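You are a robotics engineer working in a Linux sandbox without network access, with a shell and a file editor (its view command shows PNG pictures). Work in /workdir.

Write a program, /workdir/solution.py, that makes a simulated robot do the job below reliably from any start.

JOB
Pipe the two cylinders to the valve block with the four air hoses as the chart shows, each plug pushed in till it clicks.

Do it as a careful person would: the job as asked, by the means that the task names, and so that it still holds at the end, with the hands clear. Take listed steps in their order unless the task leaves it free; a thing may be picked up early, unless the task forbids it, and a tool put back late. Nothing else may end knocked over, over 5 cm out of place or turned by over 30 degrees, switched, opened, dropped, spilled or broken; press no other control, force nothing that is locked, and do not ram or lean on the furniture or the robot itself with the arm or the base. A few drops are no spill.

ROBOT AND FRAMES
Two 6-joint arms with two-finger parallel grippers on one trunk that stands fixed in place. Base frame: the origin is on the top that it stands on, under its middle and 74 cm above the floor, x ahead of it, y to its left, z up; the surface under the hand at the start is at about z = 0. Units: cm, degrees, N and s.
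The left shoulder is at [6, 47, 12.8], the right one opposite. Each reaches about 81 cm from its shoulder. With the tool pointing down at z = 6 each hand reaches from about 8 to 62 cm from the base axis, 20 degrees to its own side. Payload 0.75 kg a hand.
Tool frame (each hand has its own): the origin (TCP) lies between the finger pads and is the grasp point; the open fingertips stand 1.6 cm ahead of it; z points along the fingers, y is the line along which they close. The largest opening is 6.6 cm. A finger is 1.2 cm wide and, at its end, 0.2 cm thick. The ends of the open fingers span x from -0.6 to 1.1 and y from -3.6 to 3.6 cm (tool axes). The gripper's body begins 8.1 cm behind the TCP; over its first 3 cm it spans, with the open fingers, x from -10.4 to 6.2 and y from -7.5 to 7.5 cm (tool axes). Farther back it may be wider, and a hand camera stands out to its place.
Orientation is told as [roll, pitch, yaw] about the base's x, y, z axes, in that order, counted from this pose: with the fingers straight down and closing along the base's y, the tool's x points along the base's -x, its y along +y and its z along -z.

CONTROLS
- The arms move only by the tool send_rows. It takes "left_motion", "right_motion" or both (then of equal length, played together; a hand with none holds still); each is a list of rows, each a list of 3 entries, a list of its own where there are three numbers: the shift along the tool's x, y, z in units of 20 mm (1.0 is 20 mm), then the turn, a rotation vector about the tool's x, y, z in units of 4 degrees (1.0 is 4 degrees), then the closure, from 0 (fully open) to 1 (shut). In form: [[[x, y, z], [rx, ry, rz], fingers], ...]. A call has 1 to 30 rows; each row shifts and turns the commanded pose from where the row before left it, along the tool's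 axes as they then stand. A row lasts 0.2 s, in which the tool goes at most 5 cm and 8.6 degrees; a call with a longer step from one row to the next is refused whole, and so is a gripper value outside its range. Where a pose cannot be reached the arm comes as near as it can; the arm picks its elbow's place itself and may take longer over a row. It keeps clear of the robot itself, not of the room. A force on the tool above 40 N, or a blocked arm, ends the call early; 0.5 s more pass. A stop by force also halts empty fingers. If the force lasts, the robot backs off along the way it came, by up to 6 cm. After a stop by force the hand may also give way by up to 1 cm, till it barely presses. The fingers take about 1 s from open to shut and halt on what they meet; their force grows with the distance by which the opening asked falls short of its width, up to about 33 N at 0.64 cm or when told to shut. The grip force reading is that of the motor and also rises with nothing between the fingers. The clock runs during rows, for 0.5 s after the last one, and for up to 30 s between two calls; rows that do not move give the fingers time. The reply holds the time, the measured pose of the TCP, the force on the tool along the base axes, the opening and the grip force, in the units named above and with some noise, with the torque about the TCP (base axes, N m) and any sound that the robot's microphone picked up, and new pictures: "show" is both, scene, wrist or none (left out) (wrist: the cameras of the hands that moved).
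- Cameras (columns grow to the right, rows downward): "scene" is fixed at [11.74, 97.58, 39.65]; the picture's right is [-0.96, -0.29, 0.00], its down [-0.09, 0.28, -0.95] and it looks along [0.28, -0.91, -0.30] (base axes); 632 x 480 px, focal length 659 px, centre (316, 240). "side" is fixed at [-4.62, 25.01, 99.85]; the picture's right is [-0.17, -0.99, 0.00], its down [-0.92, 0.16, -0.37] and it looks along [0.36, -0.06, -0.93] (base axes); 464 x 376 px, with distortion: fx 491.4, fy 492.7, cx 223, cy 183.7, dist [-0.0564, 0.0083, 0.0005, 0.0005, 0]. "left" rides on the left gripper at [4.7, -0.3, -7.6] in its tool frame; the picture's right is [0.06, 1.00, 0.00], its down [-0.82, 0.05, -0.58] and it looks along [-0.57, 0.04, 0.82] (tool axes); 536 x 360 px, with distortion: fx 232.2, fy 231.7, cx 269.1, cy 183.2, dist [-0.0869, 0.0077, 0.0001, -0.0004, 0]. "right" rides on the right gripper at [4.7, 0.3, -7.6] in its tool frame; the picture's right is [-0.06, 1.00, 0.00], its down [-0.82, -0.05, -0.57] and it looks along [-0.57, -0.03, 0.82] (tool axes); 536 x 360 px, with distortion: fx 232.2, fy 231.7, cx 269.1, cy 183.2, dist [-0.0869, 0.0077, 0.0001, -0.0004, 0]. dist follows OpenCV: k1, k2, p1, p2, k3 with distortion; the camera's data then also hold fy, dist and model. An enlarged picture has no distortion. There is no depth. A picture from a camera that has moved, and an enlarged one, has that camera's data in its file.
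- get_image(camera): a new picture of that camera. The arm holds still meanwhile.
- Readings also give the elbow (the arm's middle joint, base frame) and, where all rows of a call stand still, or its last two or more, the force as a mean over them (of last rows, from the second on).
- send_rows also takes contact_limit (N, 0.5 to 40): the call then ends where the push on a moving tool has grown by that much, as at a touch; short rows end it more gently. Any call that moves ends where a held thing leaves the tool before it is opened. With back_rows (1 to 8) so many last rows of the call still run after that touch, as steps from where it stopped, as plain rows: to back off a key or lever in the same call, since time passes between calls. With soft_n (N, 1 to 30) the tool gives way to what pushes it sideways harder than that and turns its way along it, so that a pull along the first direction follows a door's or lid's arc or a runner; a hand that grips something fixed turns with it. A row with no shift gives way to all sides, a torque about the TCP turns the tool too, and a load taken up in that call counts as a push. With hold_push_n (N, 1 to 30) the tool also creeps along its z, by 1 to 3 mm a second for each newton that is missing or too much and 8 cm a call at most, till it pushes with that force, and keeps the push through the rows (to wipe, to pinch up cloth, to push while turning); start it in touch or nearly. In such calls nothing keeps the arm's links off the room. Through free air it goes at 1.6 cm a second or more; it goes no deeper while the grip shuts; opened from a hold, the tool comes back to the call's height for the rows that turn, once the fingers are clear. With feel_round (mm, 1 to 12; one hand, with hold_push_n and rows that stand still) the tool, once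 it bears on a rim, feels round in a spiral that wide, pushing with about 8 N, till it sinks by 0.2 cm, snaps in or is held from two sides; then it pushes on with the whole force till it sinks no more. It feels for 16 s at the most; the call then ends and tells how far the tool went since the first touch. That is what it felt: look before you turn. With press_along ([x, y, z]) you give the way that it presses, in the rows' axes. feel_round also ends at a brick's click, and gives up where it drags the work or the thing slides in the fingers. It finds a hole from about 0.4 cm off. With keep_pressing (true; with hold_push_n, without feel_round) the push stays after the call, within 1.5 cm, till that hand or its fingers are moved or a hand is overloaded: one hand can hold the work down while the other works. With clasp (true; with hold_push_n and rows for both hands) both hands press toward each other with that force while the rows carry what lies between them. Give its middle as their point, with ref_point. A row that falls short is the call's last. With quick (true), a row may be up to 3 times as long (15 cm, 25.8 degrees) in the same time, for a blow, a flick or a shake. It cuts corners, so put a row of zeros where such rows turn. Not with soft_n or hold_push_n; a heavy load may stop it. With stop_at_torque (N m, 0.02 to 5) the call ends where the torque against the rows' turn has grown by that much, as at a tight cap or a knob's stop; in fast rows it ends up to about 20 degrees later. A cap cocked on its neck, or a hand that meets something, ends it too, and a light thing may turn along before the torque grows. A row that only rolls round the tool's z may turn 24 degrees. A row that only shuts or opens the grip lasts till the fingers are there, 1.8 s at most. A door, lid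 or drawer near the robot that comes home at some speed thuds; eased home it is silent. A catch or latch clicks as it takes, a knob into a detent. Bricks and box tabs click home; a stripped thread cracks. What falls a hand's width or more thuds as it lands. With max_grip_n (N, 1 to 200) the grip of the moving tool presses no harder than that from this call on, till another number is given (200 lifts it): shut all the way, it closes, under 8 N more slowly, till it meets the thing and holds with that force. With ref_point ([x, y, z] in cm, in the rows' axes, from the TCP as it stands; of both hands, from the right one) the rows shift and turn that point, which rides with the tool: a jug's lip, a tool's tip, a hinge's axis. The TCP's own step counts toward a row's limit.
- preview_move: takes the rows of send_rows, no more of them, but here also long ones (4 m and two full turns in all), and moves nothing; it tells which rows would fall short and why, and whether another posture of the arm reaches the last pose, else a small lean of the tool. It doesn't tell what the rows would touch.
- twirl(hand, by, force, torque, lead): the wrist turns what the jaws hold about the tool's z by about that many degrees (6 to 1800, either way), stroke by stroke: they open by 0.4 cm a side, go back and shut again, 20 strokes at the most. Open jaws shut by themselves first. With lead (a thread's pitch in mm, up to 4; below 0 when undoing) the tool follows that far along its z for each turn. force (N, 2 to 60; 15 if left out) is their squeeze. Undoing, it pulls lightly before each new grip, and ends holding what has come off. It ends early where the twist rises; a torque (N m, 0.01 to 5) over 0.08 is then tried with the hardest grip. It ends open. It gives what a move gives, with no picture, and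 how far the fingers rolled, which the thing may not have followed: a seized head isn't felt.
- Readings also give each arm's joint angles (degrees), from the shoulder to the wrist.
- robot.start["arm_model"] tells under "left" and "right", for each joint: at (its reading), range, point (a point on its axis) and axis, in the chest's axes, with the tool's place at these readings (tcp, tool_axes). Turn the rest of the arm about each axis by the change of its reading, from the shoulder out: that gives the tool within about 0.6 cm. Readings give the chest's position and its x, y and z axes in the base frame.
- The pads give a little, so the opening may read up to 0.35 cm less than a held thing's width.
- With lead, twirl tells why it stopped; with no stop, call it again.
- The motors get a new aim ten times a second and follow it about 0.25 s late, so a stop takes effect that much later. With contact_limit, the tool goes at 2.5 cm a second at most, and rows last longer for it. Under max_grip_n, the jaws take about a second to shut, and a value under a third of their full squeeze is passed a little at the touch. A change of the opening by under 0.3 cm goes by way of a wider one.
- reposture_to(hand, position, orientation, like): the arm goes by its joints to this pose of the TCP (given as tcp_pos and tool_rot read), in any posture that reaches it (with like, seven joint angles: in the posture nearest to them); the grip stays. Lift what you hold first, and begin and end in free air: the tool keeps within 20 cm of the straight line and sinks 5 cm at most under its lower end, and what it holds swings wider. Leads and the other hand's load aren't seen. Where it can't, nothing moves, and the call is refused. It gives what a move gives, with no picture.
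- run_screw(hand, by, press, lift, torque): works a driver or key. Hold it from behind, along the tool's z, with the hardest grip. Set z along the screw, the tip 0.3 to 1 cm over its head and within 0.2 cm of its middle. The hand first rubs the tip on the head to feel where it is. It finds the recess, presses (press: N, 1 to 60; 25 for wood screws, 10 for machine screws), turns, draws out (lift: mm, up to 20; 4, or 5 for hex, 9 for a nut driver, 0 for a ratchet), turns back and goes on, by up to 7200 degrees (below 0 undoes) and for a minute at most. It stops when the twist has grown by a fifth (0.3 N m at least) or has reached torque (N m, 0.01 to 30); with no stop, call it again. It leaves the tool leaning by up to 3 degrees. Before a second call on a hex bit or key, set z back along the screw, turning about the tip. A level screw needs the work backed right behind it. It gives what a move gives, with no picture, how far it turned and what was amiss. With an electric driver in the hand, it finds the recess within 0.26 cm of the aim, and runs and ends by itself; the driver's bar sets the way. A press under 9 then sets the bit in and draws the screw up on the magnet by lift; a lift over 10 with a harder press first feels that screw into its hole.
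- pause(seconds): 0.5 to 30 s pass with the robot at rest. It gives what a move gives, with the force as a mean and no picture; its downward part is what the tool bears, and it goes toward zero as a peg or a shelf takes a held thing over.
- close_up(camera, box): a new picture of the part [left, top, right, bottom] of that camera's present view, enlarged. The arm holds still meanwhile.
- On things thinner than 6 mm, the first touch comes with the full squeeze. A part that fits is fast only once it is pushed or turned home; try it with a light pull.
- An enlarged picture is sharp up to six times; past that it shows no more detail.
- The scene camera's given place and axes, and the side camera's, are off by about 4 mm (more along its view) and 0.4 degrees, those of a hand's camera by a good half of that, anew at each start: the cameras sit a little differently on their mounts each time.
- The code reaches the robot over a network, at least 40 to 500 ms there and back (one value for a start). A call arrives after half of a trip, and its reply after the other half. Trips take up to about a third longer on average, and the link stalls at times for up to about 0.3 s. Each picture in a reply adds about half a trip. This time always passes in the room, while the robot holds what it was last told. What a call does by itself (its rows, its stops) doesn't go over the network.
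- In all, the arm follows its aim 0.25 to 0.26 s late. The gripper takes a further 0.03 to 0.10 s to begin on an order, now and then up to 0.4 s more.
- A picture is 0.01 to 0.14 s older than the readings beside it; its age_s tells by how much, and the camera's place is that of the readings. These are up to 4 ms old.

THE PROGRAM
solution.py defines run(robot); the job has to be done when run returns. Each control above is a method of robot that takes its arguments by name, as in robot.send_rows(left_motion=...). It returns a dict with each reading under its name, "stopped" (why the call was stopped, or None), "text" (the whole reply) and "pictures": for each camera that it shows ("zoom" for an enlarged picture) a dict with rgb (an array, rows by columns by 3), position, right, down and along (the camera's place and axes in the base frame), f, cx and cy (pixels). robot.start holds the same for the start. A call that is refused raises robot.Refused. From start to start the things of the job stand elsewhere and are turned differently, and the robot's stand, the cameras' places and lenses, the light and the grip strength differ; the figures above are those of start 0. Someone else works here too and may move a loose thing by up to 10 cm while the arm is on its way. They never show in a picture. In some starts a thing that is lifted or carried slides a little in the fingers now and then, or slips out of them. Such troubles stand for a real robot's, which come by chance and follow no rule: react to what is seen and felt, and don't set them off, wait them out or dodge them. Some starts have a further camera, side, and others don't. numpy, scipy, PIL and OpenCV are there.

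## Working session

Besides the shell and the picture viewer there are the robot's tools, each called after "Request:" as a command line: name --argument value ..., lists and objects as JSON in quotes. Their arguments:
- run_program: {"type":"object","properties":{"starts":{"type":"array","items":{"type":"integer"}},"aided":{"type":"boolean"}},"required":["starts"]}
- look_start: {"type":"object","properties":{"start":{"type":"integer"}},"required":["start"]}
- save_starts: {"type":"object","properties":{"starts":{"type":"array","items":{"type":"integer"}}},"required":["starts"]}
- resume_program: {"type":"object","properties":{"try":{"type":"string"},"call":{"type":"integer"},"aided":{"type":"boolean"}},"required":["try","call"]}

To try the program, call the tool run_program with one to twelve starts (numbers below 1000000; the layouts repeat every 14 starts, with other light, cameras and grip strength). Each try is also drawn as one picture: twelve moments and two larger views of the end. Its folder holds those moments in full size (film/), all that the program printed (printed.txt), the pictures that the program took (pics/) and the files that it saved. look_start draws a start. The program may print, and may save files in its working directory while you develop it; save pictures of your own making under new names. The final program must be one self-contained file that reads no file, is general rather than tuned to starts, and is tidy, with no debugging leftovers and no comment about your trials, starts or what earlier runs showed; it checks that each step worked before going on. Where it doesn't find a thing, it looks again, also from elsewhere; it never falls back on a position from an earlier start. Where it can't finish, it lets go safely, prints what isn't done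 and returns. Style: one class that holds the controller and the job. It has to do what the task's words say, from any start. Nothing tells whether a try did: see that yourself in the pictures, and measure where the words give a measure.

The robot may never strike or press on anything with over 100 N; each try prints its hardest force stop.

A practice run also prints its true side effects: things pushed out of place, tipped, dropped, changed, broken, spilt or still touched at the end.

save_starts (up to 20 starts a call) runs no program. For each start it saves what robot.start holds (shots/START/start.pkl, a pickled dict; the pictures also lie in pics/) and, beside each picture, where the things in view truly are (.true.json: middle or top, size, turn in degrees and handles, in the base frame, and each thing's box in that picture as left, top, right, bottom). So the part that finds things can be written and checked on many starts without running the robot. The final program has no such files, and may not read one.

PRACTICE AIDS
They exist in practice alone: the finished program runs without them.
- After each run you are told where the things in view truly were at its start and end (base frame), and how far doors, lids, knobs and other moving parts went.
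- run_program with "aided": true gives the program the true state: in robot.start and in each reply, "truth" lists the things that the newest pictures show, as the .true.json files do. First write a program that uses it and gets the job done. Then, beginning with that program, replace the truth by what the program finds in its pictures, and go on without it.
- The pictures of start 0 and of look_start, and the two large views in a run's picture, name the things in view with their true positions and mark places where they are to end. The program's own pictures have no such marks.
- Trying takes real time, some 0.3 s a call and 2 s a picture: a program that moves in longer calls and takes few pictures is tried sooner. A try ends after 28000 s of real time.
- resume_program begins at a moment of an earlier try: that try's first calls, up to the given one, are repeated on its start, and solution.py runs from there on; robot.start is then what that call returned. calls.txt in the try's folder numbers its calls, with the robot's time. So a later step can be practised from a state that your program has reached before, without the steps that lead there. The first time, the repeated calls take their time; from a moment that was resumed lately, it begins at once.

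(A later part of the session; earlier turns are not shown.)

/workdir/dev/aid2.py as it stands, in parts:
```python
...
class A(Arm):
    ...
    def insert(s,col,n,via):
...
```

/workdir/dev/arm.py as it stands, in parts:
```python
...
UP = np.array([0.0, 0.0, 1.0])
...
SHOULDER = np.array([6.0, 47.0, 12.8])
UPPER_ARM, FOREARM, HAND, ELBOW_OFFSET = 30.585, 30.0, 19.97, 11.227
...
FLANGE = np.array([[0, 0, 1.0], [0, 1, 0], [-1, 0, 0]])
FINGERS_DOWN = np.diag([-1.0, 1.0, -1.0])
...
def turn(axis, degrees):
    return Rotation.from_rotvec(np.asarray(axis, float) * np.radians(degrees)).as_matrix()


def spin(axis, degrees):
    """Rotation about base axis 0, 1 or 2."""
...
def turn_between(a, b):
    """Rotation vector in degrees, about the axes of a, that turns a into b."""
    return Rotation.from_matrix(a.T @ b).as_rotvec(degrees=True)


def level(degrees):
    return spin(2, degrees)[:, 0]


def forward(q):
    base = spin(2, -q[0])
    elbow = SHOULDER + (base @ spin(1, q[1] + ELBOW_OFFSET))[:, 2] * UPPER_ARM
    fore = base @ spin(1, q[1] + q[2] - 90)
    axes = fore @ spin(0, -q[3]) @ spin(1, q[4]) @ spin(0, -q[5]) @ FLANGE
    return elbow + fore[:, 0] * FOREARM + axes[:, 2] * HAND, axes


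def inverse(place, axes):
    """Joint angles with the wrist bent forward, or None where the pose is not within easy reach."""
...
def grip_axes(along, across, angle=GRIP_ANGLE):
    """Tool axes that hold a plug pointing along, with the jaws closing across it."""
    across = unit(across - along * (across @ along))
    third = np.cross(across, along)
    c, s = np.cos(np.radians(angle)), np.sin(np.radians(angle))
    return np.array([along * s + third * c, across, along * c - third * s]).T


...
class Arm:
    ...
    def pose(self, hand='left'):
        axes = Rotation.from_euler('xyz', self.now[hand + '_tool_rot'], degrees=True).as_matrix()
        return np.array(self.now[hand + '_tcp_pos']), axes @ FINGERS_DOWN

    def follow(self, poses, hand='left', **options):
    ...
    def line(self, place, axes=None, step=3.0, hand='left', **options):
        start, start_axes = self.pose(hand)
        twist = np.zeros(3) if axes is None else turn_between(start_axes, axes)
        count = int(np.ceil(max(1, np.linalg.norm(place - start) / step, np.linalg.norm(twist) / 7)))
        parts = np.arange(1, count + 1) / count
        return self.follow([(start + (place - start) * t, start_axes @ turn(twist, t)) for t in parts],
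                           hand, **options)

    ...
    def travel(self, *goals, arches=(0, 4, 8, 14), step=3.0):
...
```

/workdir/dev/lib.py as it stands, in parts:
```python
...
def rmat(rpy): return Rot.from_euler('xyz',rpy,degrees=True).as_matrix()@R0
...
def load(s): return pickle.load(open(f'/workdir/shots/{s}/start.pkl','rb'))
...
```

View /workdir/v/a.png

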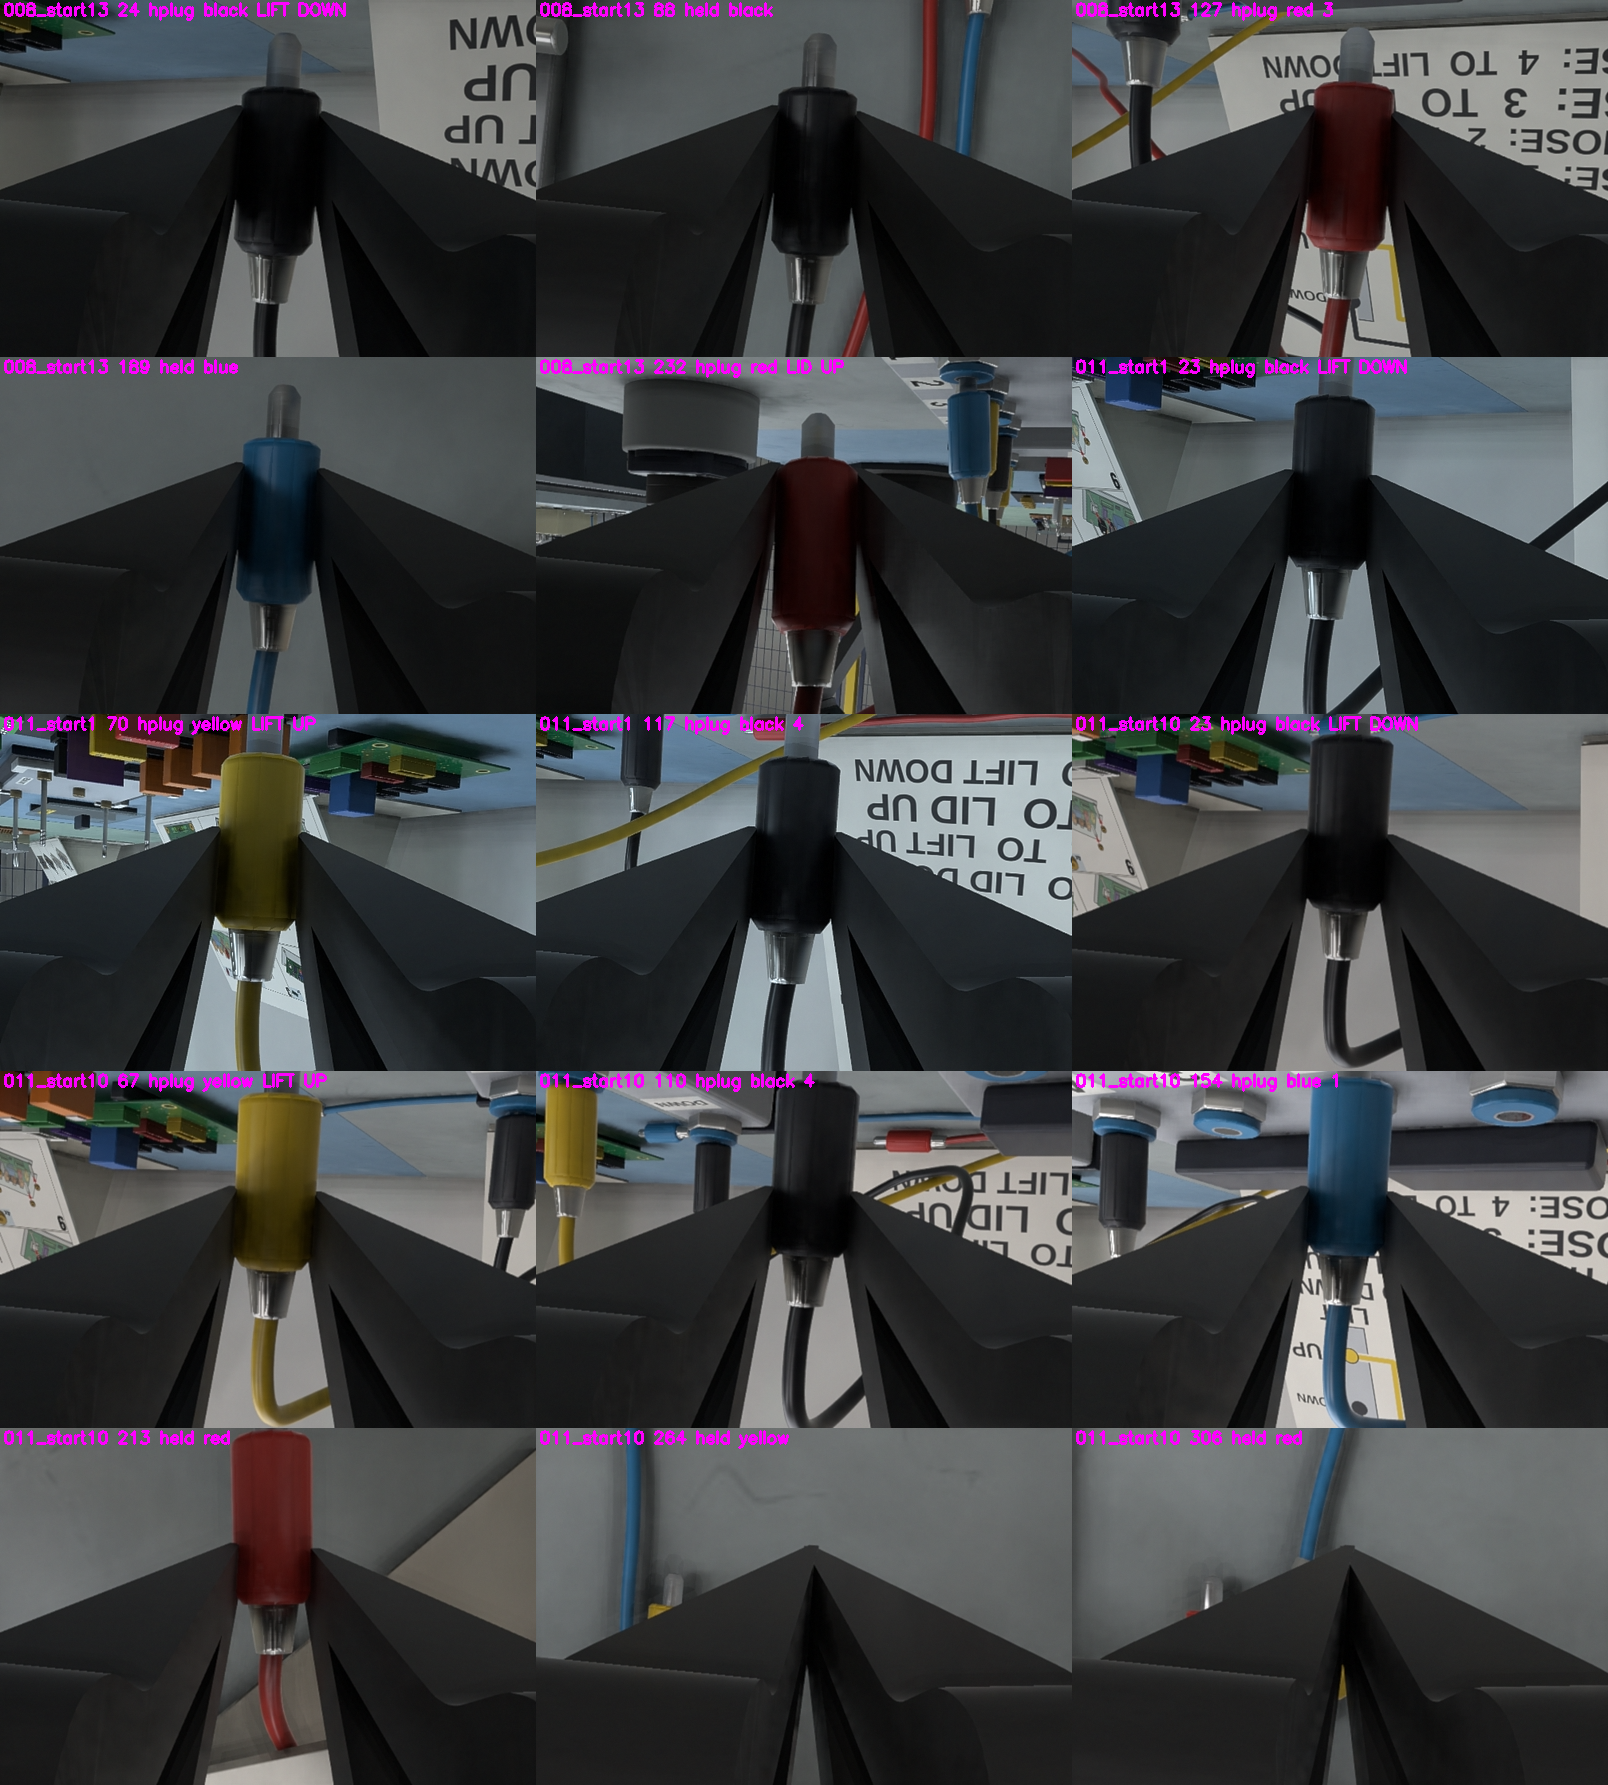

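```bash
cd /workdir/runs; grep -n -E "settle|push|feel|RESULT|    d |ease|rock" 011_start1/printed.txt | cut -c1-170 | head -75; python - <<'E'
import pickle
for r in('008_start13','011_start1','011_start10'):
    L=pickle.load(open(r+'/log.pkl','rb'))
    for o in L:
        if o['tag'].startswith('survey ') and o.get('truth'):
            print(r,o['tag'],[(t['name'][:3],t['centre'][2],t.get('tilt')) for t in o['truth'] if 'hose plug' in t['name'] and t['centre'][2]<5.5 and (t['centre'][2]>.75 or abs(t.get('tilt',0)-90)>3)])
E
```

```text
30:    d [ 1.51  1.59 -2.7 ] [ 0.04 -0.04 -1.  ] [4]
31:25 settle 37.5 [24.06, 0.87, 7.87] [-2.5, -60.8, -33.2] F [0.2, -0.7, 2.1] w 1.12  
32:26 settle 38.4 [24.06, 0.94, 7.76] [-2.0, -60.5, -33.6] F [0.1, 1.8, 0.2] w 1.12  
33:    d [ 0.01 -0.11 -0.1 ] [ 0.04 -0.04 -1.  ] [4]
34:29 settle 40.1 [24.04, 1.01, 7.72] [-1.5, -60.4, -34.0] F [-0.2, -0.6, -0.8] w 1.12  
35:30 settle 41.0 [24.04, 1.0, 7.71] [-1.0, -60.2, -34.5] F [-1.0, 3.3, -1.1] w 1.12  
36:31 settle 42.0 [24.04, 1.04, 7.67] [-0.4, -59.9, -34.9] F [-0.8, 1.1, -0.4] w 1.12  
37:32 settle 42.9 [24.07, 0.86, 7.81] [-0.3, -59.9, -35.0] F [0.7, 0.9, -1.5] w 1.12  
38:33 push 43.9 [24.06, 0.82, 7.87] [-0.7, -60.0, -34.7] F [1.4, 2.4, 0.0] w 1.12  
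39:34 push 44.8 [24.07, 0.68, 8.03] [-1.6, -60.4, -34.1] F [-0.7, 0.9, 0.4] w 1.12  
40:35 push 45.7 [24.08, 0.61, 8.07] [-2.4, -60.7, -33.4] F [0.4, -1.6, 1.9] w 1.12  
41:36 push 46.6 [24.02, 0.78, 7.86] [-2.6, -60.7, -33.3] F [-0.1, -0.1, 1.6] w 1.12  
42:37 push 47.5 [24.02, 0.79, 7.64] [-2.5, -60.7, -33.4] F [0.0, -0.2, 1.4] w 1.12  
43:38 push 48.5 [24.1, 0.82, 7.51] [-2.5, -60.8, -33.4] F [-0.7, 0.7, 3.8] w 1.12  
44:39 push 49.4 [24.12, 0.81, 7.39] [-2.6, -60.9, -33.4] F [-1.0, 1.5, 4.0] w 1.12  
45:40 push 50.4 [24.13, 0.86, 7.34] [-3.0, -61.2, -32.9] F [-0.5, 1.2, 6.1] w 1.12  
46:41 push 51.3 [24.14, 0.86, 7.18] [-2.9, -61.5, -33.0] F [-0.3, 1.0, 7.9] w 1.12  
47:42 push 52.2 [24.2, 0.82, 7.07] [-3.1, -61.8, -32.7] F [-0.8, 3.6, 10.4] w 1.12  
48:43 push 53.1 [24.21, 0.86, 6.96] [-3.6, -62.3, -32.2] F [0.6, 0.3, 11.1] w 1.12  
49:44 push 54.1 [24.22, 0.83, 6.56] [-3.9, -62.4, -31.8] F [2.8, -2.7, 10.8] w 1.12  ['heard: snap']
50:45 push 55.0 [24.2, 0.86, 6.48] [-3.6, -62.5, -32.1] F [1.1, -0.2, 13.2] w 1.12  
51:    RESULT black LIFT DOWN snap
52:46 ease 56.0 [24.16, 0.87, 6.47] [-2.9, -62.2, -32.9] F [5.2, -8.9, 4.6] w 1.12  
82:    d [ 1.8   0.79 -2.2 ] [ 0.   -0.04 -1.  ] [3]
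83:72 settle 94.9 [18.78, 0.64, 8.16] [-1.2, -60.9, -59.1] F [0.3, 0.2, 1.7] w 1.15  
84:73 settle 95.8 [18.65, 0.87, 7.86] [-0.8, -60.5, -59.2] F [0.9, -0.9, -0.1] w 1.15  
85:    d [-0.2  -0.21 -0.1 ] [ 0.   -0.04 -1.  ] [2]
86:76 settle 97.5 [18.54, 0.94, 7.8] [0.2, -60.1, -59.8] F [-0.4, 2.4, 0.1] w 1.15  
87:77 settle 98.4 [18.41, 0.74, 7.91] [0.2, -60.0, -59.8] F [0.6, 3.4, -1.2] w 1.15  
88:78 settle 99.4 [18.41, 0.73, 7.93] [0.1, -60.0, -59.8] F [0.3, 0.3, -1.0] w 1.15  
89:79 settle 100.3 [18.37, 0.73, 7.89] [0.2, -59.8, -59.9] F [0.2, 0.0, -2.1] w 1.15  
90:80 settle 101.2 [18.35, 0.76, 7.84] [0.6, -59.6, -60.4] F [-0.7, 0.2, -3.0] w 1.15  
91:81 push 102.2 [18.31, 0.6, 7.97] [0.3, -59.8, -60.4] F [-0.6, 2.3, -0.1] w 1.15  
92:82 push 103.2 [18.47, 0.54, 8.12] [-0.3, -60.3, -59.9] F [0.1, -0.6, 2.4] w 1.15  
93:83 push 104.1 [18.5, 0.47, 8.18] [-0.8, -60.7, -59.4] F [-0.4, 0.1, 2.6] w 1.15  
94:84 push 105.0 [18.53, 0.63, 7.94] [-0.7, -60.7, -59.4] F [0.9, -0.6, 2.6] w 1.15  
95:85 push 106.0 [18.45, 0.6, 7.74] [-0.8, -60.7, -59.3] F [0.2, -0.5, 2.5] w 1.15  
96:86 push 106.9 [18.47, 0.63, 7.66] [-0.8, -61.0, -59.3] F [-0.2, -0.3, 2.6] w 1.15  
97:87 push 107.9 [18.48, 0.62, 7.5] [-0.7, -61.1, -59.4] F [-1.4, 2.1, 5.9] w 1.15  
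98:    RESULT yellow LIFT UP rim
99:88 feel 117.0 [18.52, 0.73, 6.98] [-1.1, -62.6, -59.8] F [1.3, -0.7, 0.0] w 1.15 stopped in row 5 (left hand): it sank and bears again, or is held from ['the left tool
100:89 push 118.0 [18.55, 0.7, 6.98] [-1.1, -62.9, -59.7] F [-1.7, 7.2, 6.4] w 1.15  
101:90 push 118.9 [18.56, 0.73, 6.97] [-1.4, -63.5, -59.4] F [0.1, 1.7, 5.0] w 1.15  
102:91 push 119.8 [18.57, 0.76, 6.95] [-1.5, -64.1, -59.4] F [-1.5, 6.2, 10.1] w 1.15  
103:92 push 120.7 [18.59, 0.8, 6.88] [-1.8, -64.7, -58.9] F [-0.6, 2.1, 11.5] w 1.15  ['heard: snap']
104:93 push 121.7 [18.61, 0.79, 6.81] [-1.7, -64.9, -59.1] F [-0.1, 1.7, 12.3] w 1.15  
105:    RESULT snap
106:94 ease 122.6 [18.58, 0.79, 6.81] [-1.4, -64.5, -59.4] F [2.8, -9.9, 1.6] w 1.15  
131:    d [ 1.59  1.61 -2.41] [ 0.05 -0.05 -1.  ] [4]
132:119 settle 154.5 [18.43, 11.73, 7.88] [-2.8, -60.5, -23.1] F [-1.0, -0.4, 1.9] w 1.16  
133:120 settle 155.5 [18.43, 11.8, 7.8] [-2.6, -60.4, -23.1] F [0.6, 0.7, 1.6] w 1.16  
134:    d [-0.11 -0.09 -0.21] [ 0.05 -0.05 -1.  ] [4]
135:123 settle 157.1 [18.28, 11.84, 7.71] [-2.0, -60.2, -23.7] F [1.0, 0.8, -0.9] w 1.16  
136:124 settle 158.1 [18.27, 11.83, 7.71] [-1.7, -60.2, -24.1] F [0.1, 1.5, -0.7] w 1.16  
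137:125 settle 159.0 [18.29, 11.86, 7.7] [-0.9, -60.1, -24.9] F [0.1, 1.0, -2.3] w 1.16  
138:126 settle 159.9 [18.32, 11.74, 7.82] [-0.5, -60.1, -25.2] F [0.0, 1.6, -2.3] w 1.16  
139:127 push 160.9 [18.35, 11.69, 7.87] [-1.3, -60.2, -24.4] F [-0.8, 1.2, -0.6] w 1.16  
140:128 push 161.8 [18.35, 11.64, 7.89] [-2.3, -60.3, -23.4] F [-0.3, 2.1, 0.8] w 1.16  
141:129 push 162.7 [18.34, 11.62, 7.8] [-2.8, -60.5, -23.0] F [-0.5, 0.8, 2.4] w 1.16  
142:130 push 163.7 [18.44, 11.81, 7.52] [-2.6, -60.5, -22.9] F [0.9, 0.1, 1.6] w 1.16  
143:131 push 164.7 [18.46, 11.76, 7.31] [-2.3, -60.5, -23.1] F [-0.5, 3.2, 5.2] w 1.16  
144:    RESULT black 4 rim
145:132 feel 177.5 [18.48, 11.86, 6.7] [-3.5, -61.9, -23.3] F [0.3, -1.7, -0.4] w 1.16 stopped in row 5 (left hand): it sank and bears again, or is held from ['the left t
146:    RESULT snap
147:133 ease 178.4 [18.48, 11.87, 6.7] [-3.5, -61.9, -23.2] F [-0.2, 2.8, 0.9] w 1.16  
008_start13 survey black []
008_start13 survey yellow []
008_start13 survey black []
008_start13 survey red []
008_start13 survey yellow []
008_start13 survey blue []
008_start13 survey red []
008_start13 survey blue []
011_start1 survey black []
011_start1 survey yellow []
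011_start1 survey black []
011_start1 survey blue []
011_start10 survey black []
011_start10 survey yellow []
011_start10 survey black []
011_start10 survey blue []
011_start10 survey red [('blu', 5.4, 75)]
011_start10 survey red [('blu', 5.4, 75), ('red', 0.8, 85)]
011_start10 survey yellow [('blu', 4.4, 98)]
011_start10 survey yellow [('blu', 4.4, 98)]
011_start10 survey red [('blu', 4.4, 98)]
011_start10 survey red [('blu', 4.4, 98), ('red', 4.5, 30), ('bla', 1.1, 65)]
011_start10 survey blue [('blu', 4.4, 98), ('red', 3.9, 27), ('bla', 1.1, 65)]
011_start10 survey blue [('blu', 4.4, 95), ('yel', 0.7, 85), ('red', 3.9, 25), ('bla', 1.1, 65)]
```

```bash
cd /workdir/dev; python - <<'E'
from lib import *
from arm import *
L=pickle.load(open('../runs/011_start1/log.pkl','rb'))
p=None
for i,o in enumerate(L[:60]):
    if 'left_tcp_pos' not in o: continue
    m=np.array(o['left_tcp_pos']);M=rmat(o['left_tool_rot'])
    if p is None: p,R=m,M
    for sh,ro,g in o['args'].get('left_motion',[]):
        p=p+R@np.array(sh)*2;R=R@turn(ro,4)
    q=inverse(p,R)
    print(i+1,o['tag'],len(o['args'].get('left_motion',[])),'cmd-meas',p-m,turn_between(M,R),'F',o['left_ft_force'],np.array(o['left_joint angles'])[[0,1,3,4,5,6]],bool(o['stopped']))
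    if o['stopped']: p,R=m,M
E
```

```text
1  0 cmd-meas [0. 0. 0.] [0. 0. 0.] F [-0.2, -0.2, 1.4] [ 28.5 -20.3  95.2   0.1 105.8  28.5] False
2  7 cmd-meas [ 0.05 -0.25  0.27] [ 0.8  0.  -0.1] F [-1.4, 4.1, -2.9] [ 62.   -2.3  79.4  -0.4 103.6  61.7] False
5 go 7 cmd-meas [-0.2   0.15  0.15] [ 0.3 -0.2  0. ] F [3.6, -1.6, 2.3] [ 24.5 -15.8  95.2   0.6 100.7  24.7] False
8 go 16 cmd-meas [-0.11  0.2  -0.36] [0.24 0.38 0.75] F [0.6, -0.8, 1.0] [ 27.1   3.7 118.3 -34.8  63.  -54.5] False
11 pre1 black 2 cmd-meas [-0.21  0.18 -0.33] [0.36 0.43 0.32] F [0.8, -1.1, 1.9] [ 27.   10.4 121.9 -38.8  55.3 -48.5] False
13 down 2 cmd-meas [-0.24  0.04 -0.3 ] [0.29 0.2  0.38] F [0.8, -0.2, 2.2] [ 27.   12.6 122.6 -40.1  53.4 -45.8] False
14 down 5 cmd-meas [-0.27  0.1  -1.07] [ 0.49  0.04 -0.52] F [0.8, -0.6, 1.7] [ 27.2  14.  123.  -41.3  52.1 -44.9] True
15 down 1 cmd-meas [ 0.11  0.03 -0.1 ] [-0.3   0.14  0.37] F [0.9, -0.1, 1.1] [ 27.1  14.  123.  -40.9  52.2 -44.8] False
16 down 1 cmd-meas [ 0.11  0.03 -0.1 ] [-0.3   0.14  0.37] F [0.9, 0.0, 2.1] [ 27.1  14.  123.  -40.9  52.2 -44.8] False
17 down 3 cmd-meas [ 0.42 -0.19  0.63] [-1.25 -0.06 -0.27] F [0.4, -0.5, -2.9] [ 27.1   5.8 119.4 -35.6  62.3 -54.5] False
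19 hang 28 cmd-meas [ 0.21 -0.13  0.02] [ 0.38 -0.54  0.18] F [-2.2, 2.0, -4.0] [ 26.2 -15.4  80.4 -21.4 105.7  63.6] False
20 carry 24 cmd-meas [-0.69 -0.05  0.83] [ 1.81 -0.75 -0.56] F [-0.5, -4.2, -1.8] [ 87.3  14.1 112.4 -81.2  45.3 110.8] False
21 carry 2 cmd-meas [-0.46  0.06 -0.24] [1.17 0.08 0.03] F [-0.6, -1.0, 1.6] [ 86.5  17.9 112.8 -89.2  42.5 120.6] False
25 settle 4 cmd-meas [-0.46  0.07 -0.31] [0.89 0.09 0.32] F [0.2, -0.7, 2.1] [ 83.7  18.9 117.4 -97.7  40.6 129.6] False
26 settle 1 cmd-meas [-0.58 -0.1  -0.02] [ 1.04 -0.22  0.14] F [0.1, 1.8, 0.2] [ 83.7  18.9 117.4 -97.3  40.5 129.2] False
29 settle 1 cmd-meas [-0.54 -0.18  0.18] [ 1.19 -0.32 -0.06] F [-0.2, -0.6, -0.8] [ 83.7  18.9 117.4 -97.   40.5 128.7] False
30 settle 1 cmd-meas [-0.52 -0.41  0.4 ] [ 1.26 -0.53 -0.3 ] F [-1.0, 3.3, -1.1] [ 83.7  18.9 117.3 -96.6  40.5 128.1] False
31 settle 1 cmd-meas [-0.54 -0.43  0.66] [ 1.51 -0.83 -0.49] F [-0.8, 1.1, -0.4] [ 83.7  18.9 117.2 -95.9  40.4 127.2] False
32 settle 1 cmd-meas [-0.59 -0.41  0.78] [ 1.52 -0.84 -0.54] F [0.7, 0.9, -1.5] [ 83.7  18.9 116.7 -95.1  40.4 126.4] False
33 push 1 cmd-meas [-0.55 -0.38  0.47] [ 1.39 -0.73 -0.39] F [1.4, 2.4, 0.0] [ 83.7  18.9 116.6 -95.3  40.4 126.5] False
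34 push 1 cmd-meas [-0.49 -0.14  0.06] [ 1.01 -0.32 -0.1 ] F [-0.7, 0.9, 0.4] [ 83.7  18.9 116.6 -96.1  40.4 127.5] False
35 push 1 cmd-meas [-0.52  0.11 -0.23] [ 0.82 -0.01  0.23] F [0.4, -1.6, 1.9] [ 83.7  18.9 116.7 -96.8  40.4 128.4] False
36 push 1 cmd-meas [-0.45  0.1  -0.27] [ 0.7  -0.01  0.28] F [-0.1, -0.1, 1.6] [ 83.7  18.9 117.2 -97.6  40.4 129.4] False
37 push 1 cmd-meas [-0.4   0.13 -0.3 ] [ 0.72 -0.01  0.23] F [0.0, -0.2, 1.4] [ 83.7  19.2 117.4 -98.2  40.4 130.1] False
38 push 1 cmd-meas [-0.43  0.13 -0.42] [0.72 0.09 0.22] F [-0.7, 0.7, 3.8] [ 83.5  19.4 117.5 -98.7  40.4 130.6] False
39 push 1 cmd-meas [-0.51  0.17 -0.55] [0.62 0.19 0.22] F [-1.0, 1.5, 4.0] [ 83.5  19.5 117.6 -99.1  40.5 131.1] False
40 push 1 cmd-meas [-0.61  0.2  -0.75] [0.65 0.5  0.44] F [-0.5, 1.2, 6.1] [ 83.6  19.7 117.8 -99.9  40.7 132.1] False
41 push 1 cmd-meas [-0.7   0.22 -0.99] [0.67 0.8  0.38] F [-0.3, 1.0, 7.9] [  83.6   20.   117.9 -100.7   41.1  132.9] False
42 push 1 cmd-meas [-0.84  0.27 -1.28] [0.73 1.11 0.5 ] F [-0.8, 3.6, 10.4] [  83.6   20.3  117.9 -101.3   41.4  133.8] False
43 push 1 cmd-meas [-1.01  0.39 -1.57] [0.67 1.62 0.7 ] F [0.6, 0.3, 11.1] [  83.7   20.6  118.2 -102.4   41.9  135.2] False
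44 push 1 cmd-meas [-1.14  0.41 -1.57] [0.73 1.73 0.88] F [2.8, -2.7, 10.8] [  83.7   21.2  118.2 -103.2   42.2  136.4] False
45 push 1 cmd-meas [-1.13  0.39 -1.69] [0.76 1.82 0.74] F [1.1, -0.2, 13.2] [  83.8   21.4  118.3 -103.4   42.4  136.6] False
46 ease 1 cmd-meas [-1.01  0.35 -0.89] [0.76 1.5  0.39] F [5.2, -8.9, 4.6] [  83.8   21.3  118.2 -103.    42.1  135.8] False
48 off 1 cmd-meas [-0.65  0.05 -0.32] [0.88 0.3  0.36] F [0.3, -0.6, 2.1] [  84.1   21.3  118.8 -102.    41.6  135.6] False
49 off 2 cmd-meas [-0.56  0.03  0.63] [ 0.95 -0.54 -0.64] F [1.5, -3.5, -3.8] [ 88.5  16.6 123.2 -96.9  43.9 132.8] False
51 off 5 cmd-meas [-0.51 -0.06  1.12] [ 1.37 -0.64 -1.09] F [1.4, -0.8, -3.0] [ 91.1   0.2 118.4 -74.   48.  102.6] False
52 go 13 cmd-meas [ 0.02 -0.13  0.  ] [ 0.09 -0.16  0.65] F [-2.1, 1.7, -2.7] [ 22.7 -16.8  95.6   1.7 101.1  23. ] False
55 go 14 cmd-meas [-0.01 -0.33 -0.17] [-0.9  -0.31  1.03] F [-2.3, 3.5, -0.1] [ 50.   15.7 102.1 -17.3  87.5 -31.8] False
58 pre1 yellow 2 cmd-meas [-0.32 -0.11 -0.47] [-0.46 -0.11  0.97] F [0.5, -1.1, 1.3] [ 50.2  20.6 104.6 -18.1  79.7 -29.9] False
60 down 2 cmd-meas [-0.34 -0.08 -0.49] [-0.18 -0.11  0.83] F [0.7, -1.4, 1.8] [ 50.3  22.3 106.2 -18.2  76.9 -28.9] False
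```

```bash
cd /workdir/dev; cat > fric.py <<'E'
from lib import *
from arm import *
def raw(place,axes):
    wrist = place - axes[:, 2] * HAND - SHOULDER
    far = min(np.linalg.norm(wrist),UPPER_ARM+FOREARM-1e-3)
    swing = np.degrees(np.arctan2(wrist[1], wrist[0]))
    rise = np.degrees(np.arcsin(wrist[2] / far))
    upper = np.degrees(np.arccos((UPPER_ARM ** 2 + far ** 2 - FOREARM ** 2) / (2 * UPPER_ARM * far)))
    lower = np.degrees(np.arccos((FOREARM ** 2 + far ** 2 - UPPER_ARM ** 2) / (2 * FOREARM * far)))
    lift = 90 - rise - upper - ELBOW_OFFSET
    m = (spin(2, swing) @ spin(1, lower - rise)).T @ axes @ FLANGE.T
    return np.array([-swing, lift, lower - rise + 90 - lift, -np.degrees(np.arctan2(m[1, 0], -m[2, 0])),
                  np.degrees(np.arccos(np.clip(m[0, 0], -1, 1))), -np.degrees(np.arctan2(m[0, 1], m[0, 2]))])
def jac(q):
    p,R=forward(q);J=[]
    for d in np.eye(6)*.01:
        p1,R1=forward(q+d);J.append(np.r_[(p1-p)/100,R@np.radians(turn_between(R,R1))]/np.radians(.01))
    return np.array(J).T
def seq(run):
    L=pickle.load(open(f'../runs/{run}/log.pkl','rb'));p=None;out=[]
    for i,o in enumerate(L):
        if 'left_tcp_pos' not in o: continue
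        m=np.array(o['left_tcp_pos']);M=rmat(o['left_tool_rot'])
        if p is None: p,R=m,M;qp=raw(m,M)
        if o['stopped'] or o['args'].get('hold_push_n'): break
        qc0=raw(p,R)
        for sh,ro,g in o['args'].get('left_motion',[]):
            qc0=raw(p,R);p=p+R@np.array(sh)*2;R=R@turn(ro,4)
        q=raw(m,M);qc=raw(p,R);tau=jac(q).T@np.r_[o['left_ft_force'],o['left_wrist_torque']]
        out.append((o['tag'],q,qc-q,qc-qc0,tau))
    return out
if __name__=='__main__':
  for run in('012_start10','012_start1','012_start4'):
    S=seq(run);print(run)
    for t,q,e,d,tau in S[1:]:print(q.round(),'e',e,'dir',np.sign(d).astype(int),'tau',tau)
E
python fric.py
```

```text
012_start10
[ 62.  -2.  79.  -1. 104.  62.] e [-0.36  0.29 -0.51  0.56 -0.17 -0.23] dir [ 1  0  1 -1 -1  1] tau [-0.09  0.59  1.49  0.01  0.59 -0.02]
[ -10.  -23.  134.   51.   81. -110.] e [-0.12  0.03  0.07  0.02 -0.03 -0.23] dir [-1 -1  1  1 -1 -1] tau [-0.46 -0.01 -0.93  0.16 -0.45 -0.02]
[ 20.  28.  58.  36. 112. -95.] e [ 0.25  0.4  -0.79  0.02  0.45  0.  ] dir [ 1  1 -1 -1  1  1] tau [ 0.45  0.16  1.11 -0.13  0.86 -0.02]
[ 12. -31. 125.  37.  73. -65.] e [-0.08 -0.22  0.2   0.02 -0.13  0.37] dir [-1 -1  1  1 -1  1] tau [-0.01 -0.22 -0.83  0.32 -0.23  0.02]
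[ 31. -23. 112.  24.  74. -19.] e [-0.08  0.53 -0.64  0.43  0.4   0.04] dir [ 1  1 -1 -1  1  1] tau [-0.06  0.42  1.38 -0.35  0.5   0.  ]
[ 31.   2.  79.  18. 101.  -6.] e [-0.08  0.35 -0.46 -0.08  0.21  0.  ] dir [ 1  1 -1 -1  1  1] tau [ 0.31  0.56  1.34 -0.04  0.57  0.  ]
[ 51. -27. 125.   4.  53.   9.] e [ 0.1  -0.41  0.3   0.08 -0.46  0.31] dir [ 1 -1  1 -1 -1  1] tau [-0.18  0.02 -0.99 -0.03 -0.58  0.  ]
[ 54.  23.  53.   1. 111.  23.] e [-0.26  0.58 -1.36  0.41  0.77 -0.05] dir [ 1  1 -1 -1  1  1] tau [-0.08  0.66  1.56 -0.01  0.96 -0.03]
[54.  3. 87. -5. 92. 51.] e [-0.35 -0.81  0.1   0.32 -0.17 -0.22] dir [-1 -1  1 -1 -1  1] tau [ 0.16 -0.13 -1.56  0.03 -0.97 -0.01]
[ 68. -27. 129. -22.  50.  60.] e [-0.59 -0.51  0.21  0.81 -0.82 -1.14] dir [ 1 -1  1 -1 -1  1] tau [ 0.24  0.2  -0.99 -0.03 -0.65  0.02]
[100. -29. 129. -43.  72.  60.] e [-0.37  0.05 -0.92  0.65 -0.1  -0.66] dir [ 1  1  1 -1  1  1] tau [-0.44  0.22  0.95  0.22  0.3   0.05]
[ 65.  36.  35.  -9. 117.  82.] e [-0.46 -0.51  0.77  1.03 -0.64  0.45] dir [-1  1 -1  1  1  1] tau [0.38 0.72 1.62 0.17 1.43 0.02]
[ 79.  -9. 112. -30.  75. 101.] e [-0.17 -1.19  0.42  0.46 -0.55 -0.55] dir [ 1 -1  1 -1 -1  1] tau [ 0.02  0.17 -1.24 -0.33 -0.8  -0.  ]
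[ 78.  10.  71. -21.  98. 102.] e [-0.74  0.15 -0.79  0.97  0.14 -0.04] dir [-1  1 -1  1  1  1] tau [0.04 0.51 1.34 0.24 0.73 0.  ]
[110. -17. 128. -47.  85. 125.] e [ 0.49 -1.04 -0.2   0.52  0.11 -0.4 ] dir [ 1 -1  1 -1 -1  1] tau [ 0.52 -0.12 -1.08 -0.27 -0.32 -0.01]
[ 18.   2.  77.   1. 103.  17.] e [-0.38  0.16 -0.18  0.34 -0.09 -0.31] dir [-1  1 -1  1  1 -1] tau [0.57 0.1  1.41 0.26 0.87 0.02]
[ 28. -15. 139. -65.  38.  95.] e [-0.68 -0.77  0.76 -0.26 -0.83 -0.24] dir [-1 -1  1 -1 -1  1] tau [ 0.35 -0.16 -0.87 -0.14 -0.32  0.04]
012_start1
[ 62.  -2.  79.  -0. 104.  62.] e [-0.06  0.22 -0.73  0.39 -0.2  -0.08] dir [ 1  1 -1 -1 -1  1] tau [-0.21  0.39  1.56 -0.08  1.   -0.  ]
[ 25.   9.  86.  36. 101. -97.] e [-0.11  0.02  0.46  0.42 -0.13 -0.46] dir [-1  1  1  1 -1 -1] tau [ 0.24 -0.29  0.03  0.06  0.25  0.01]
[ 37. -19. 101.  17.  97.   5.] e [ 0.26 -0.76  0.39  0.08 -0.14  0.37] dir [ 1 -1  1 -1 -1  1] tau [-0.3  -0.12 -1.35  0.07 -0.63  0.  ]
[ 46.   1.  77.  15. 109.  11.] e [ 0.14  0.09 -0.41  0.16  0.22 -0.08] dir [ 1  1 -1 -1  1  1] tau [-0.08  0.46  1.43 -0.23  0.64 -0.03]
[ 51. -33. 127.  11.  66.  20.] e [-0.36 -0.39  0.3   0.64 -0.05 -0.69] dir [ 1 -1  1 -1 -1  1] tau [-0.32 -0.16 -1.17 -0.06 -0.56  0.01]
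[ 77. -25. 107.  -8.  85.  38.] e [-0.27  0.23 -0.87  0.24  0.44 -0.31] dir [ 1  1 -1 -1  1  1] tau [0.09 0.18 0.87 0.18 0.38 0.01]
[ 69.  20.  51.  -1. 119.  39.] e [-0.4  -0.44  0.26  0.72 -0.28  0.19] dir [-1  1 -1  1  1  1] tau [-0.03  0.29  1.34 -0.03  0.98  0.02]
[56. -2. 92.  5. 98. 47.] e [-0.23 -1.17  0.67  0.53 -0.43  0.01] dir [-1 -1  1  1 -1  1] tau [ 0.06 -0.1  -1.1   0.09 -0.57  0.02]
[ 93. -34. 124. -23.  73.  57.] e [ 0.13 -0.43  0.29  0.12 -0.59  0.01] dir [ 1 -1  1 -1 -1  1] tau [-0.03 -0.11 -1.11 -0.23 -0.47  0.03]
[ 59. -23. 122.   7.  64.  61.] e [ 0.07 -0.02 -0.2   0.53 -0.51  0.14] dir [-1  1 -1  1 -1  1] tau [0.07 0.08 1.02 0.01 0.74 0.02]
[119. -27. 132. -46.  75.  81.] e [ 0.05 -0.55  0.05  0.25 -0.15  0.21] dir [ 1 -1  1 -1  1  1] tau [ 0.44 -0.   -0.87 -0.11 -0.66  0.03]
[ 68.  24.  60.  -2. 114.  89.] e [-0.08 -0.21  0.18  0.66 -0.18  0.59] dir [-1  1 -1  1  1  1] tau [-0.09  0.49  1.53 -0.03  0.88 -0.01]
[ 80. -11.  91. -10. 101.  94.] e [ 0.01 -1.01  0.48  0.2  -0.29 -0.17] dir [ 1 -1  1 -1 -1  1] tau [ 0.09 -0.19 -1.19 -0.07 -0.52 -0.01]
[ 88. -24. 125. -25.  64. 105.] e [ 0.16 -0.75  0.42  0.25 -0.74  0.38] dir [ 1 -1  1 -1 -1  1] tau [ 0.17  0.17 -0.84 -0.06 -0.56  0.02]
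[129.  -9. 121. -40.  97. 138.] e [ 0.33 -0.05 -0.79  0.13  0.33  0.12] dir [ 1  1 -1 -1  1  1] tau [-0.22 -0.16  0.86  0.34  0.47 -0.03]
[ 24. -17.  96.   0. 101.  25.] e [-0.28  0.07 -0.23  0.16  0.22 -0.45] dir [-1  1 -1  1  1 -1] tau [-0.21  0.1   1.25 -0.18  0.6   0.03]
[ 45. -35. 152. -58.  55.  98.] e [ 0.2  -0.23  0.53 -0.6  -0.06  0.35] dir [-1 -1  1 -1 -1  1] tau [ 0.32  0.14 -0.35  0.02 -0.32  0.01]
012_start4
[ 62.  -2.  79.  -0. 104.  62.] e [-0.23  0.11 -0.27  0.47 -0.28  0.28] dir [ 1  1 -1 -1  1  1] tau [ 0.34  0.33  1.71  0.25  0.93 -0.05]
[  -2.  -14.  121.   44.   90. -104.] e [-0.04 -0.35  0.59  0.3  -0.5  -0.59] dir [-1  1  1  1 -1 -1] tau [-0.34  0.04 -1.05  0.33 -0.47  0.03]
[ 22.  17.  75.  36. 105. -98.] e [ 0.18  0.28 -0.59 -0.08  0.13  0.33] dir [ 1  1 -1 -1  1  1] tau [ 0.72  0.64  1.5  -0.28  0.7  -0.03]
[ 20. -32. 124.  35.  76. -77.] e [ 0.03 -0.53  0.64  0.03 -0.18  0.37] dir [-1 -1  1 -1 -1  1] tau [-0.58 -0.15 -1.32  0.06 -0.63 -0.02]
[ 31. -33. 125.  22.  71. -19.] e [-0.02 -0.06  0.19  0.14  0.01  0.06] dir [ 1  1  1 -1 -1  1] tau [-0.32 -0.2  -0.94  0.03 -0.36  0.03]
[ 41.   9.  67.  15. 112.   6.] e [ 0.1   0.15 -0.41  0.11  0.17  0.09] dir [ 1  1 -1 -1  1  1] tau [ 0.46  0.14  1.04  0.1   0.68 -0.03]
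[ 48.  -4. 101.  10.  79.  12.] e [ 0.1  -1.14  0.75  0.21 -0.53 -0.18] dir [ 1 -1  1 -1 -1  1] tau [-0.41  0.08 -1.57 -0.04 -1.02  0.  ]
[ 64. -34. 129.  -4.  54.  26.] e [-0.03 -0.4   0.36  0.23 -0.46 -0.17] dir [ 1 -1  1 -1 -1  1] tau [-0.42 -0.32 -1.67 -0.25 -0.78  0.02]
[ 65.  27.  51.  -5. 116.  37.] e [ 0.01  0.34 -0.97  0.49  0.57  0.16] dir [-1  1 -1  1  1  1] tau [-0.09  0.44  1.53  0.08  1.09  0.  ]
[61. -3. 94. -5. 91. 58.] e [-0.42 -0.83  0.29  0.36 -0.28 -0.  ] dir [-1 -1  1 -1 -1  1] tau [ 0.23 -0.1  -1.45  0.05 -0.83  0.  ]
[106. -32. 135. -46.  67.  70.] e [ 0.07 -0.51  0.19  0.31 -0.43  0.22] dir [ 1 -1  1 -1 -1  1] tau [ 0.15 -0.07 -0.92 -0.23 -0.33  0.06]
[ 61. -30. 127.  -7.  62.  78.] e [-0.86  0.52 -0.66  1.32 -0.46 -0.84] dir [-1  1 -1  1 -1  1] tau [-0.08  0.21  1.27 -0.01  0.79 -0.03]
[ 70.  29.  48.  -7. 112.  88.] e [-0.18 -0.03 -0.48  0.5  -0.05  0.27] dir [ 1  1 -1 -1  1  1] tau [-0.17  0.9   1.9   0.08  1.28 -0.04]
[ 88. -10. 112. -30.  80. 108.] e [-0.08 -1.15  0.69  0.09 -0.48 -0.02] dir [ 1 -1  1 -1 -1  1] tau [ 0.28  0.03 -1.07 -0.12 -0.68  0.03]
[121. -14. 126. -44.  92. 132.] e [ 0.05 -0.87  0.27  0.23 -0.21  0.01] dir [ 1 -1  1 -1  1  1] tau [ 0.53  0.24 -0.92 -0.15 -0.82 -0.04]
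[ 20.  -8.  88.   1. 101.  20.] e [-0.09  0.17 -0.28  0.07 -0.   -0.38] dir [-1  1 -1  1  1 -1] tau [ 0.    0.23  1.47 -0.07  0.72 -0.01]
[ 34. -25. 146. -63.  44.  96.] e [-0.11 -0.7   0.52 -0.2  -0.06  0.05] dir [-1 -1  1 -1 -1  1] tau [ 0.22 -0.21 -0.93 -0.21 -0.22  0.03]
```

```bash
cd /workdir/dev; cat > servo0.py <<'E'
from aid2 import *
from fric import raw
class X(A):
    def call(s,name,**k):
        o=Arm.call(s,name,**k);o['tag']=s.tag;o['call']=name;o['args']=k;s.log.append(o);return o
    def dj(s,d,**k):
        q=raw(*s.pose());return s.follow([forward(q+d)],**k)
    def run(s):
        s.line(np.array([25,-40,25.]),FINGERS_DOWN,hand='right')
        R=grip_axes(-UP,np.cross(level(-35),-UP));p=np.array([24,6,17.])
        s.travel((p+UP*6,R));s.line(p,R)
        s.tag='pause'
        for k in range(4): s.call('pause',seconds=1)
        s.tag='zero'
        for k in range(4): s.dj(np.zeros(6))
        for j in range(6):
            s.tag=f'j{j}'
            for d in [.25]*6+[-.25]*9+[.25]*5: s.dj(np.eye(6)[j]*d)
        s.tag='pause'
        for k in range(3): s.call('pause',seconds=2)
        s.tag='lim'
        for k in range(3): s.dj(np.zeros(6),contact_limit=10)
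E
cat > ../solution.py <<'E'
import sys; sys.path.insert(0,'/workdir/dev')
from servo0 import *
def run(robot):
    c=X(robot)
    try: c.run()
    finally: pickle.dump(c.log,open('log.pkl','wb'))
E
python -c "
from servo0 import *
print(inverse(np.array([24,6,17.]),grip_axes(-UP,np.cross(level(-35),-UP))),inverse(np.array([24,6,23.]),grip_axes(-UP,np.cross(level(-35),-UP))))"
```

```text
[ 82.97  -0.22 122.09 -79.56  40.85 105.33] [ 82.97  -5.38 115.34 -67.08  44.3   88.44]
```

Request:
run_program --starts '[0,10]' --aided true

```text
start 0: the program ran to its end; ended at 159 s after 137 calls; force stops 0; side effects: none; picture: runs/013_start0/film.png
truly, at the start (base frame, cm): blue air hose middle [42.6, 6.4, 0.3]; blue hose plug middle [43.2, 27.4, 0.6], turned 179.0 degrees; blue hose plug middle [42.2, -14.5, 0.6], turned 0.0 degrees; yellow air hose middle [38.0, 21.1, 0.3]; yellow hose plug middle [39.2, 42.0, 0.6], turned -4.0 degrees; yellow hose plug middle [36.8, 0.2, 0.6], turned 177.0 degrees; red air hose middle [48.9, 21.5, 0.4]; red hose plug middle [51.7, 42.2, 0.7], turned -12.0 degrees; red hose plug middle [46.3, 0.8, 0.6], turned 175.0 degrees; black air hose middle [41.3, 12.7, 0.5]; black hose plug middle [40.7, 33.6, 0.6], turned -180.0 degrees; black hose plug middle [45.4, -7.7, 0.6], turned 19.0 degrees; air line chart middle [58.2, 15.1, 13.3], turned -90.0 degrees; plug-in relay middle [31.8, -22.8, 2.0], turned -90.0 degrees; red fuse middle [25.8, -22.8, 1.9], turned -90.0 degrees; terminal plug middle [19.8, -26.0, 1.7], turned -90.0 degrees
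truly, at the end (base frame, cm): blue air hose middle [42.6, 6.4, 0.3]; blue hose plug middle [43.2, 27.4, 0.6], turned 179.0 degrees; blue hose plug middle [42.2, -14.5, 0.6], turned 0.0 degrees; yellow air hose middle [38.0, 21.1, 0.3]; yellow hose plug middle [39.2, 42.0, 0.6], turned -4.0 degrees; yellow hose plug middle [36.8, 0.2, 0.6], turned 177.0 degrees; red air hose middle [48.9, 21.5, 0.4]; red hose plug middle [51.7, 42.2, 0.7], turned -12.0 degrees; red hose plug middle [46.3, 0.8, 0.6], turned 175.0 degrees; black air hose middle [41.3, 12.7, 0.5]; black hose plug middle [40.7, 33.6, 0.6], turned -180.0 degrees; black hose plug middle [45.4, -7.7, 0.6], turned 19.0 degrees; power converter middle [25.8, -37.2, 1.8], turned -90.0 degrees; plug-in relay middle [31.8, -37.2, 2.0], turned -90.0 degrees; logic card middle [25.8, -32.4, 2.3], turned -90.0 degrees; terminal plug middle [19.8, -34.0, 1.7], turned -90.0 degrees
    leg 8.1 [ 83.  -5. 115. -67.  44.  88.]

start 10: the program ran to its end; ended at 137 s after 137 calls; force stops 0; side effects: none; picture: runs/013_start10/film.png
truly, at the start (base frame, cm): blue air hose middle [47.8, 4.8, 0.3]; blue hose plug middle [47.9, 25.8, 0.6], turned 179.0 degrees; blue hose plug middle [47.9, -16.2, 0.6], turned 0.0 degrees; yellow air hose middle [42.2, 22.7, 0.3]; yellow hose plug middle [47.0, 43.0, 0.6], turned -11.0 degrees; yellow hose plug middle [39.3, 2.1, 0.6], turned -178.0 degrees; red air hose middle [52.8, 20.4, 0.4]; red hose plug middle [55.3, 41.1, 0.7], turned 176.0 degrees; red hose plug middle [50.8, -0.2, 0.7], turned -4.0 degrees; black air hose middle [42.8, 23.6, 0.3]; black hose plug middle [41.9, 44.5, 0.6], turned 180.0 degrees; black hose plug middle [44.3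, 2.7, 0.6], turned -4.0 degrees; red fuse middle [30.8, -22.8, 1.9], turned -90.0 degrees; plug-in relay middle [36.8, -22.8, 2.0], turned -90.0 degrees; terminal plug middle [24.8, -26.0, 1.7], turned -90.0 degrees; yellow fuse middle [30.8, -27.6, 1.9], turned -90.0 degrees
truly, at the end (base frame, cm): blue air hose middle [47.8, 4.8, 0.3]; blue hose plug middle [47.9, 25.8, 0.6], turned 179.0 degrees; blue hose plug middle [47.9, -16.2, 0.6], turned 0.0 degrees; yellow air hose middle [42.2, 22.7, 0.3]; yellow hose plug middle [47.0, 43.0, 0.6], turned -11.0 degrees; yellow hose plug middle [39.3, 2.1, 0.6], turned -178.0 degrees; red air hose middle [52.8, 20.4, 0.4]; red hose plug middle [55.3, 41.1, 0.7], turned 176.0 degrees; red hose plug middle [50.8, -0.2, 0.7], turned -4.0 degrees; black air hose middle [42.8, 23.6, 0.3]; black hose plug middle [41.9, 44.5, 0.6], turned 180.0 degrees; black hose plug middle [44.3, 2.7, 0.6], turned -4.0 degrees; terminal plug middle [24.8, -34.0, 1.7], turned -90.0 degrees; power converter middle [30.8, -37.2, 1.8], turned -90.0 degrees; logic card middle [30.8, -32.4, 2.3], turned -90.0 degrees; plug-in relay middle [36.8, -37.2, 2.0], turned -90.0 degrees
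    leg 8.2 [ 83.  -5. 115. -67.  44.  88.]
```

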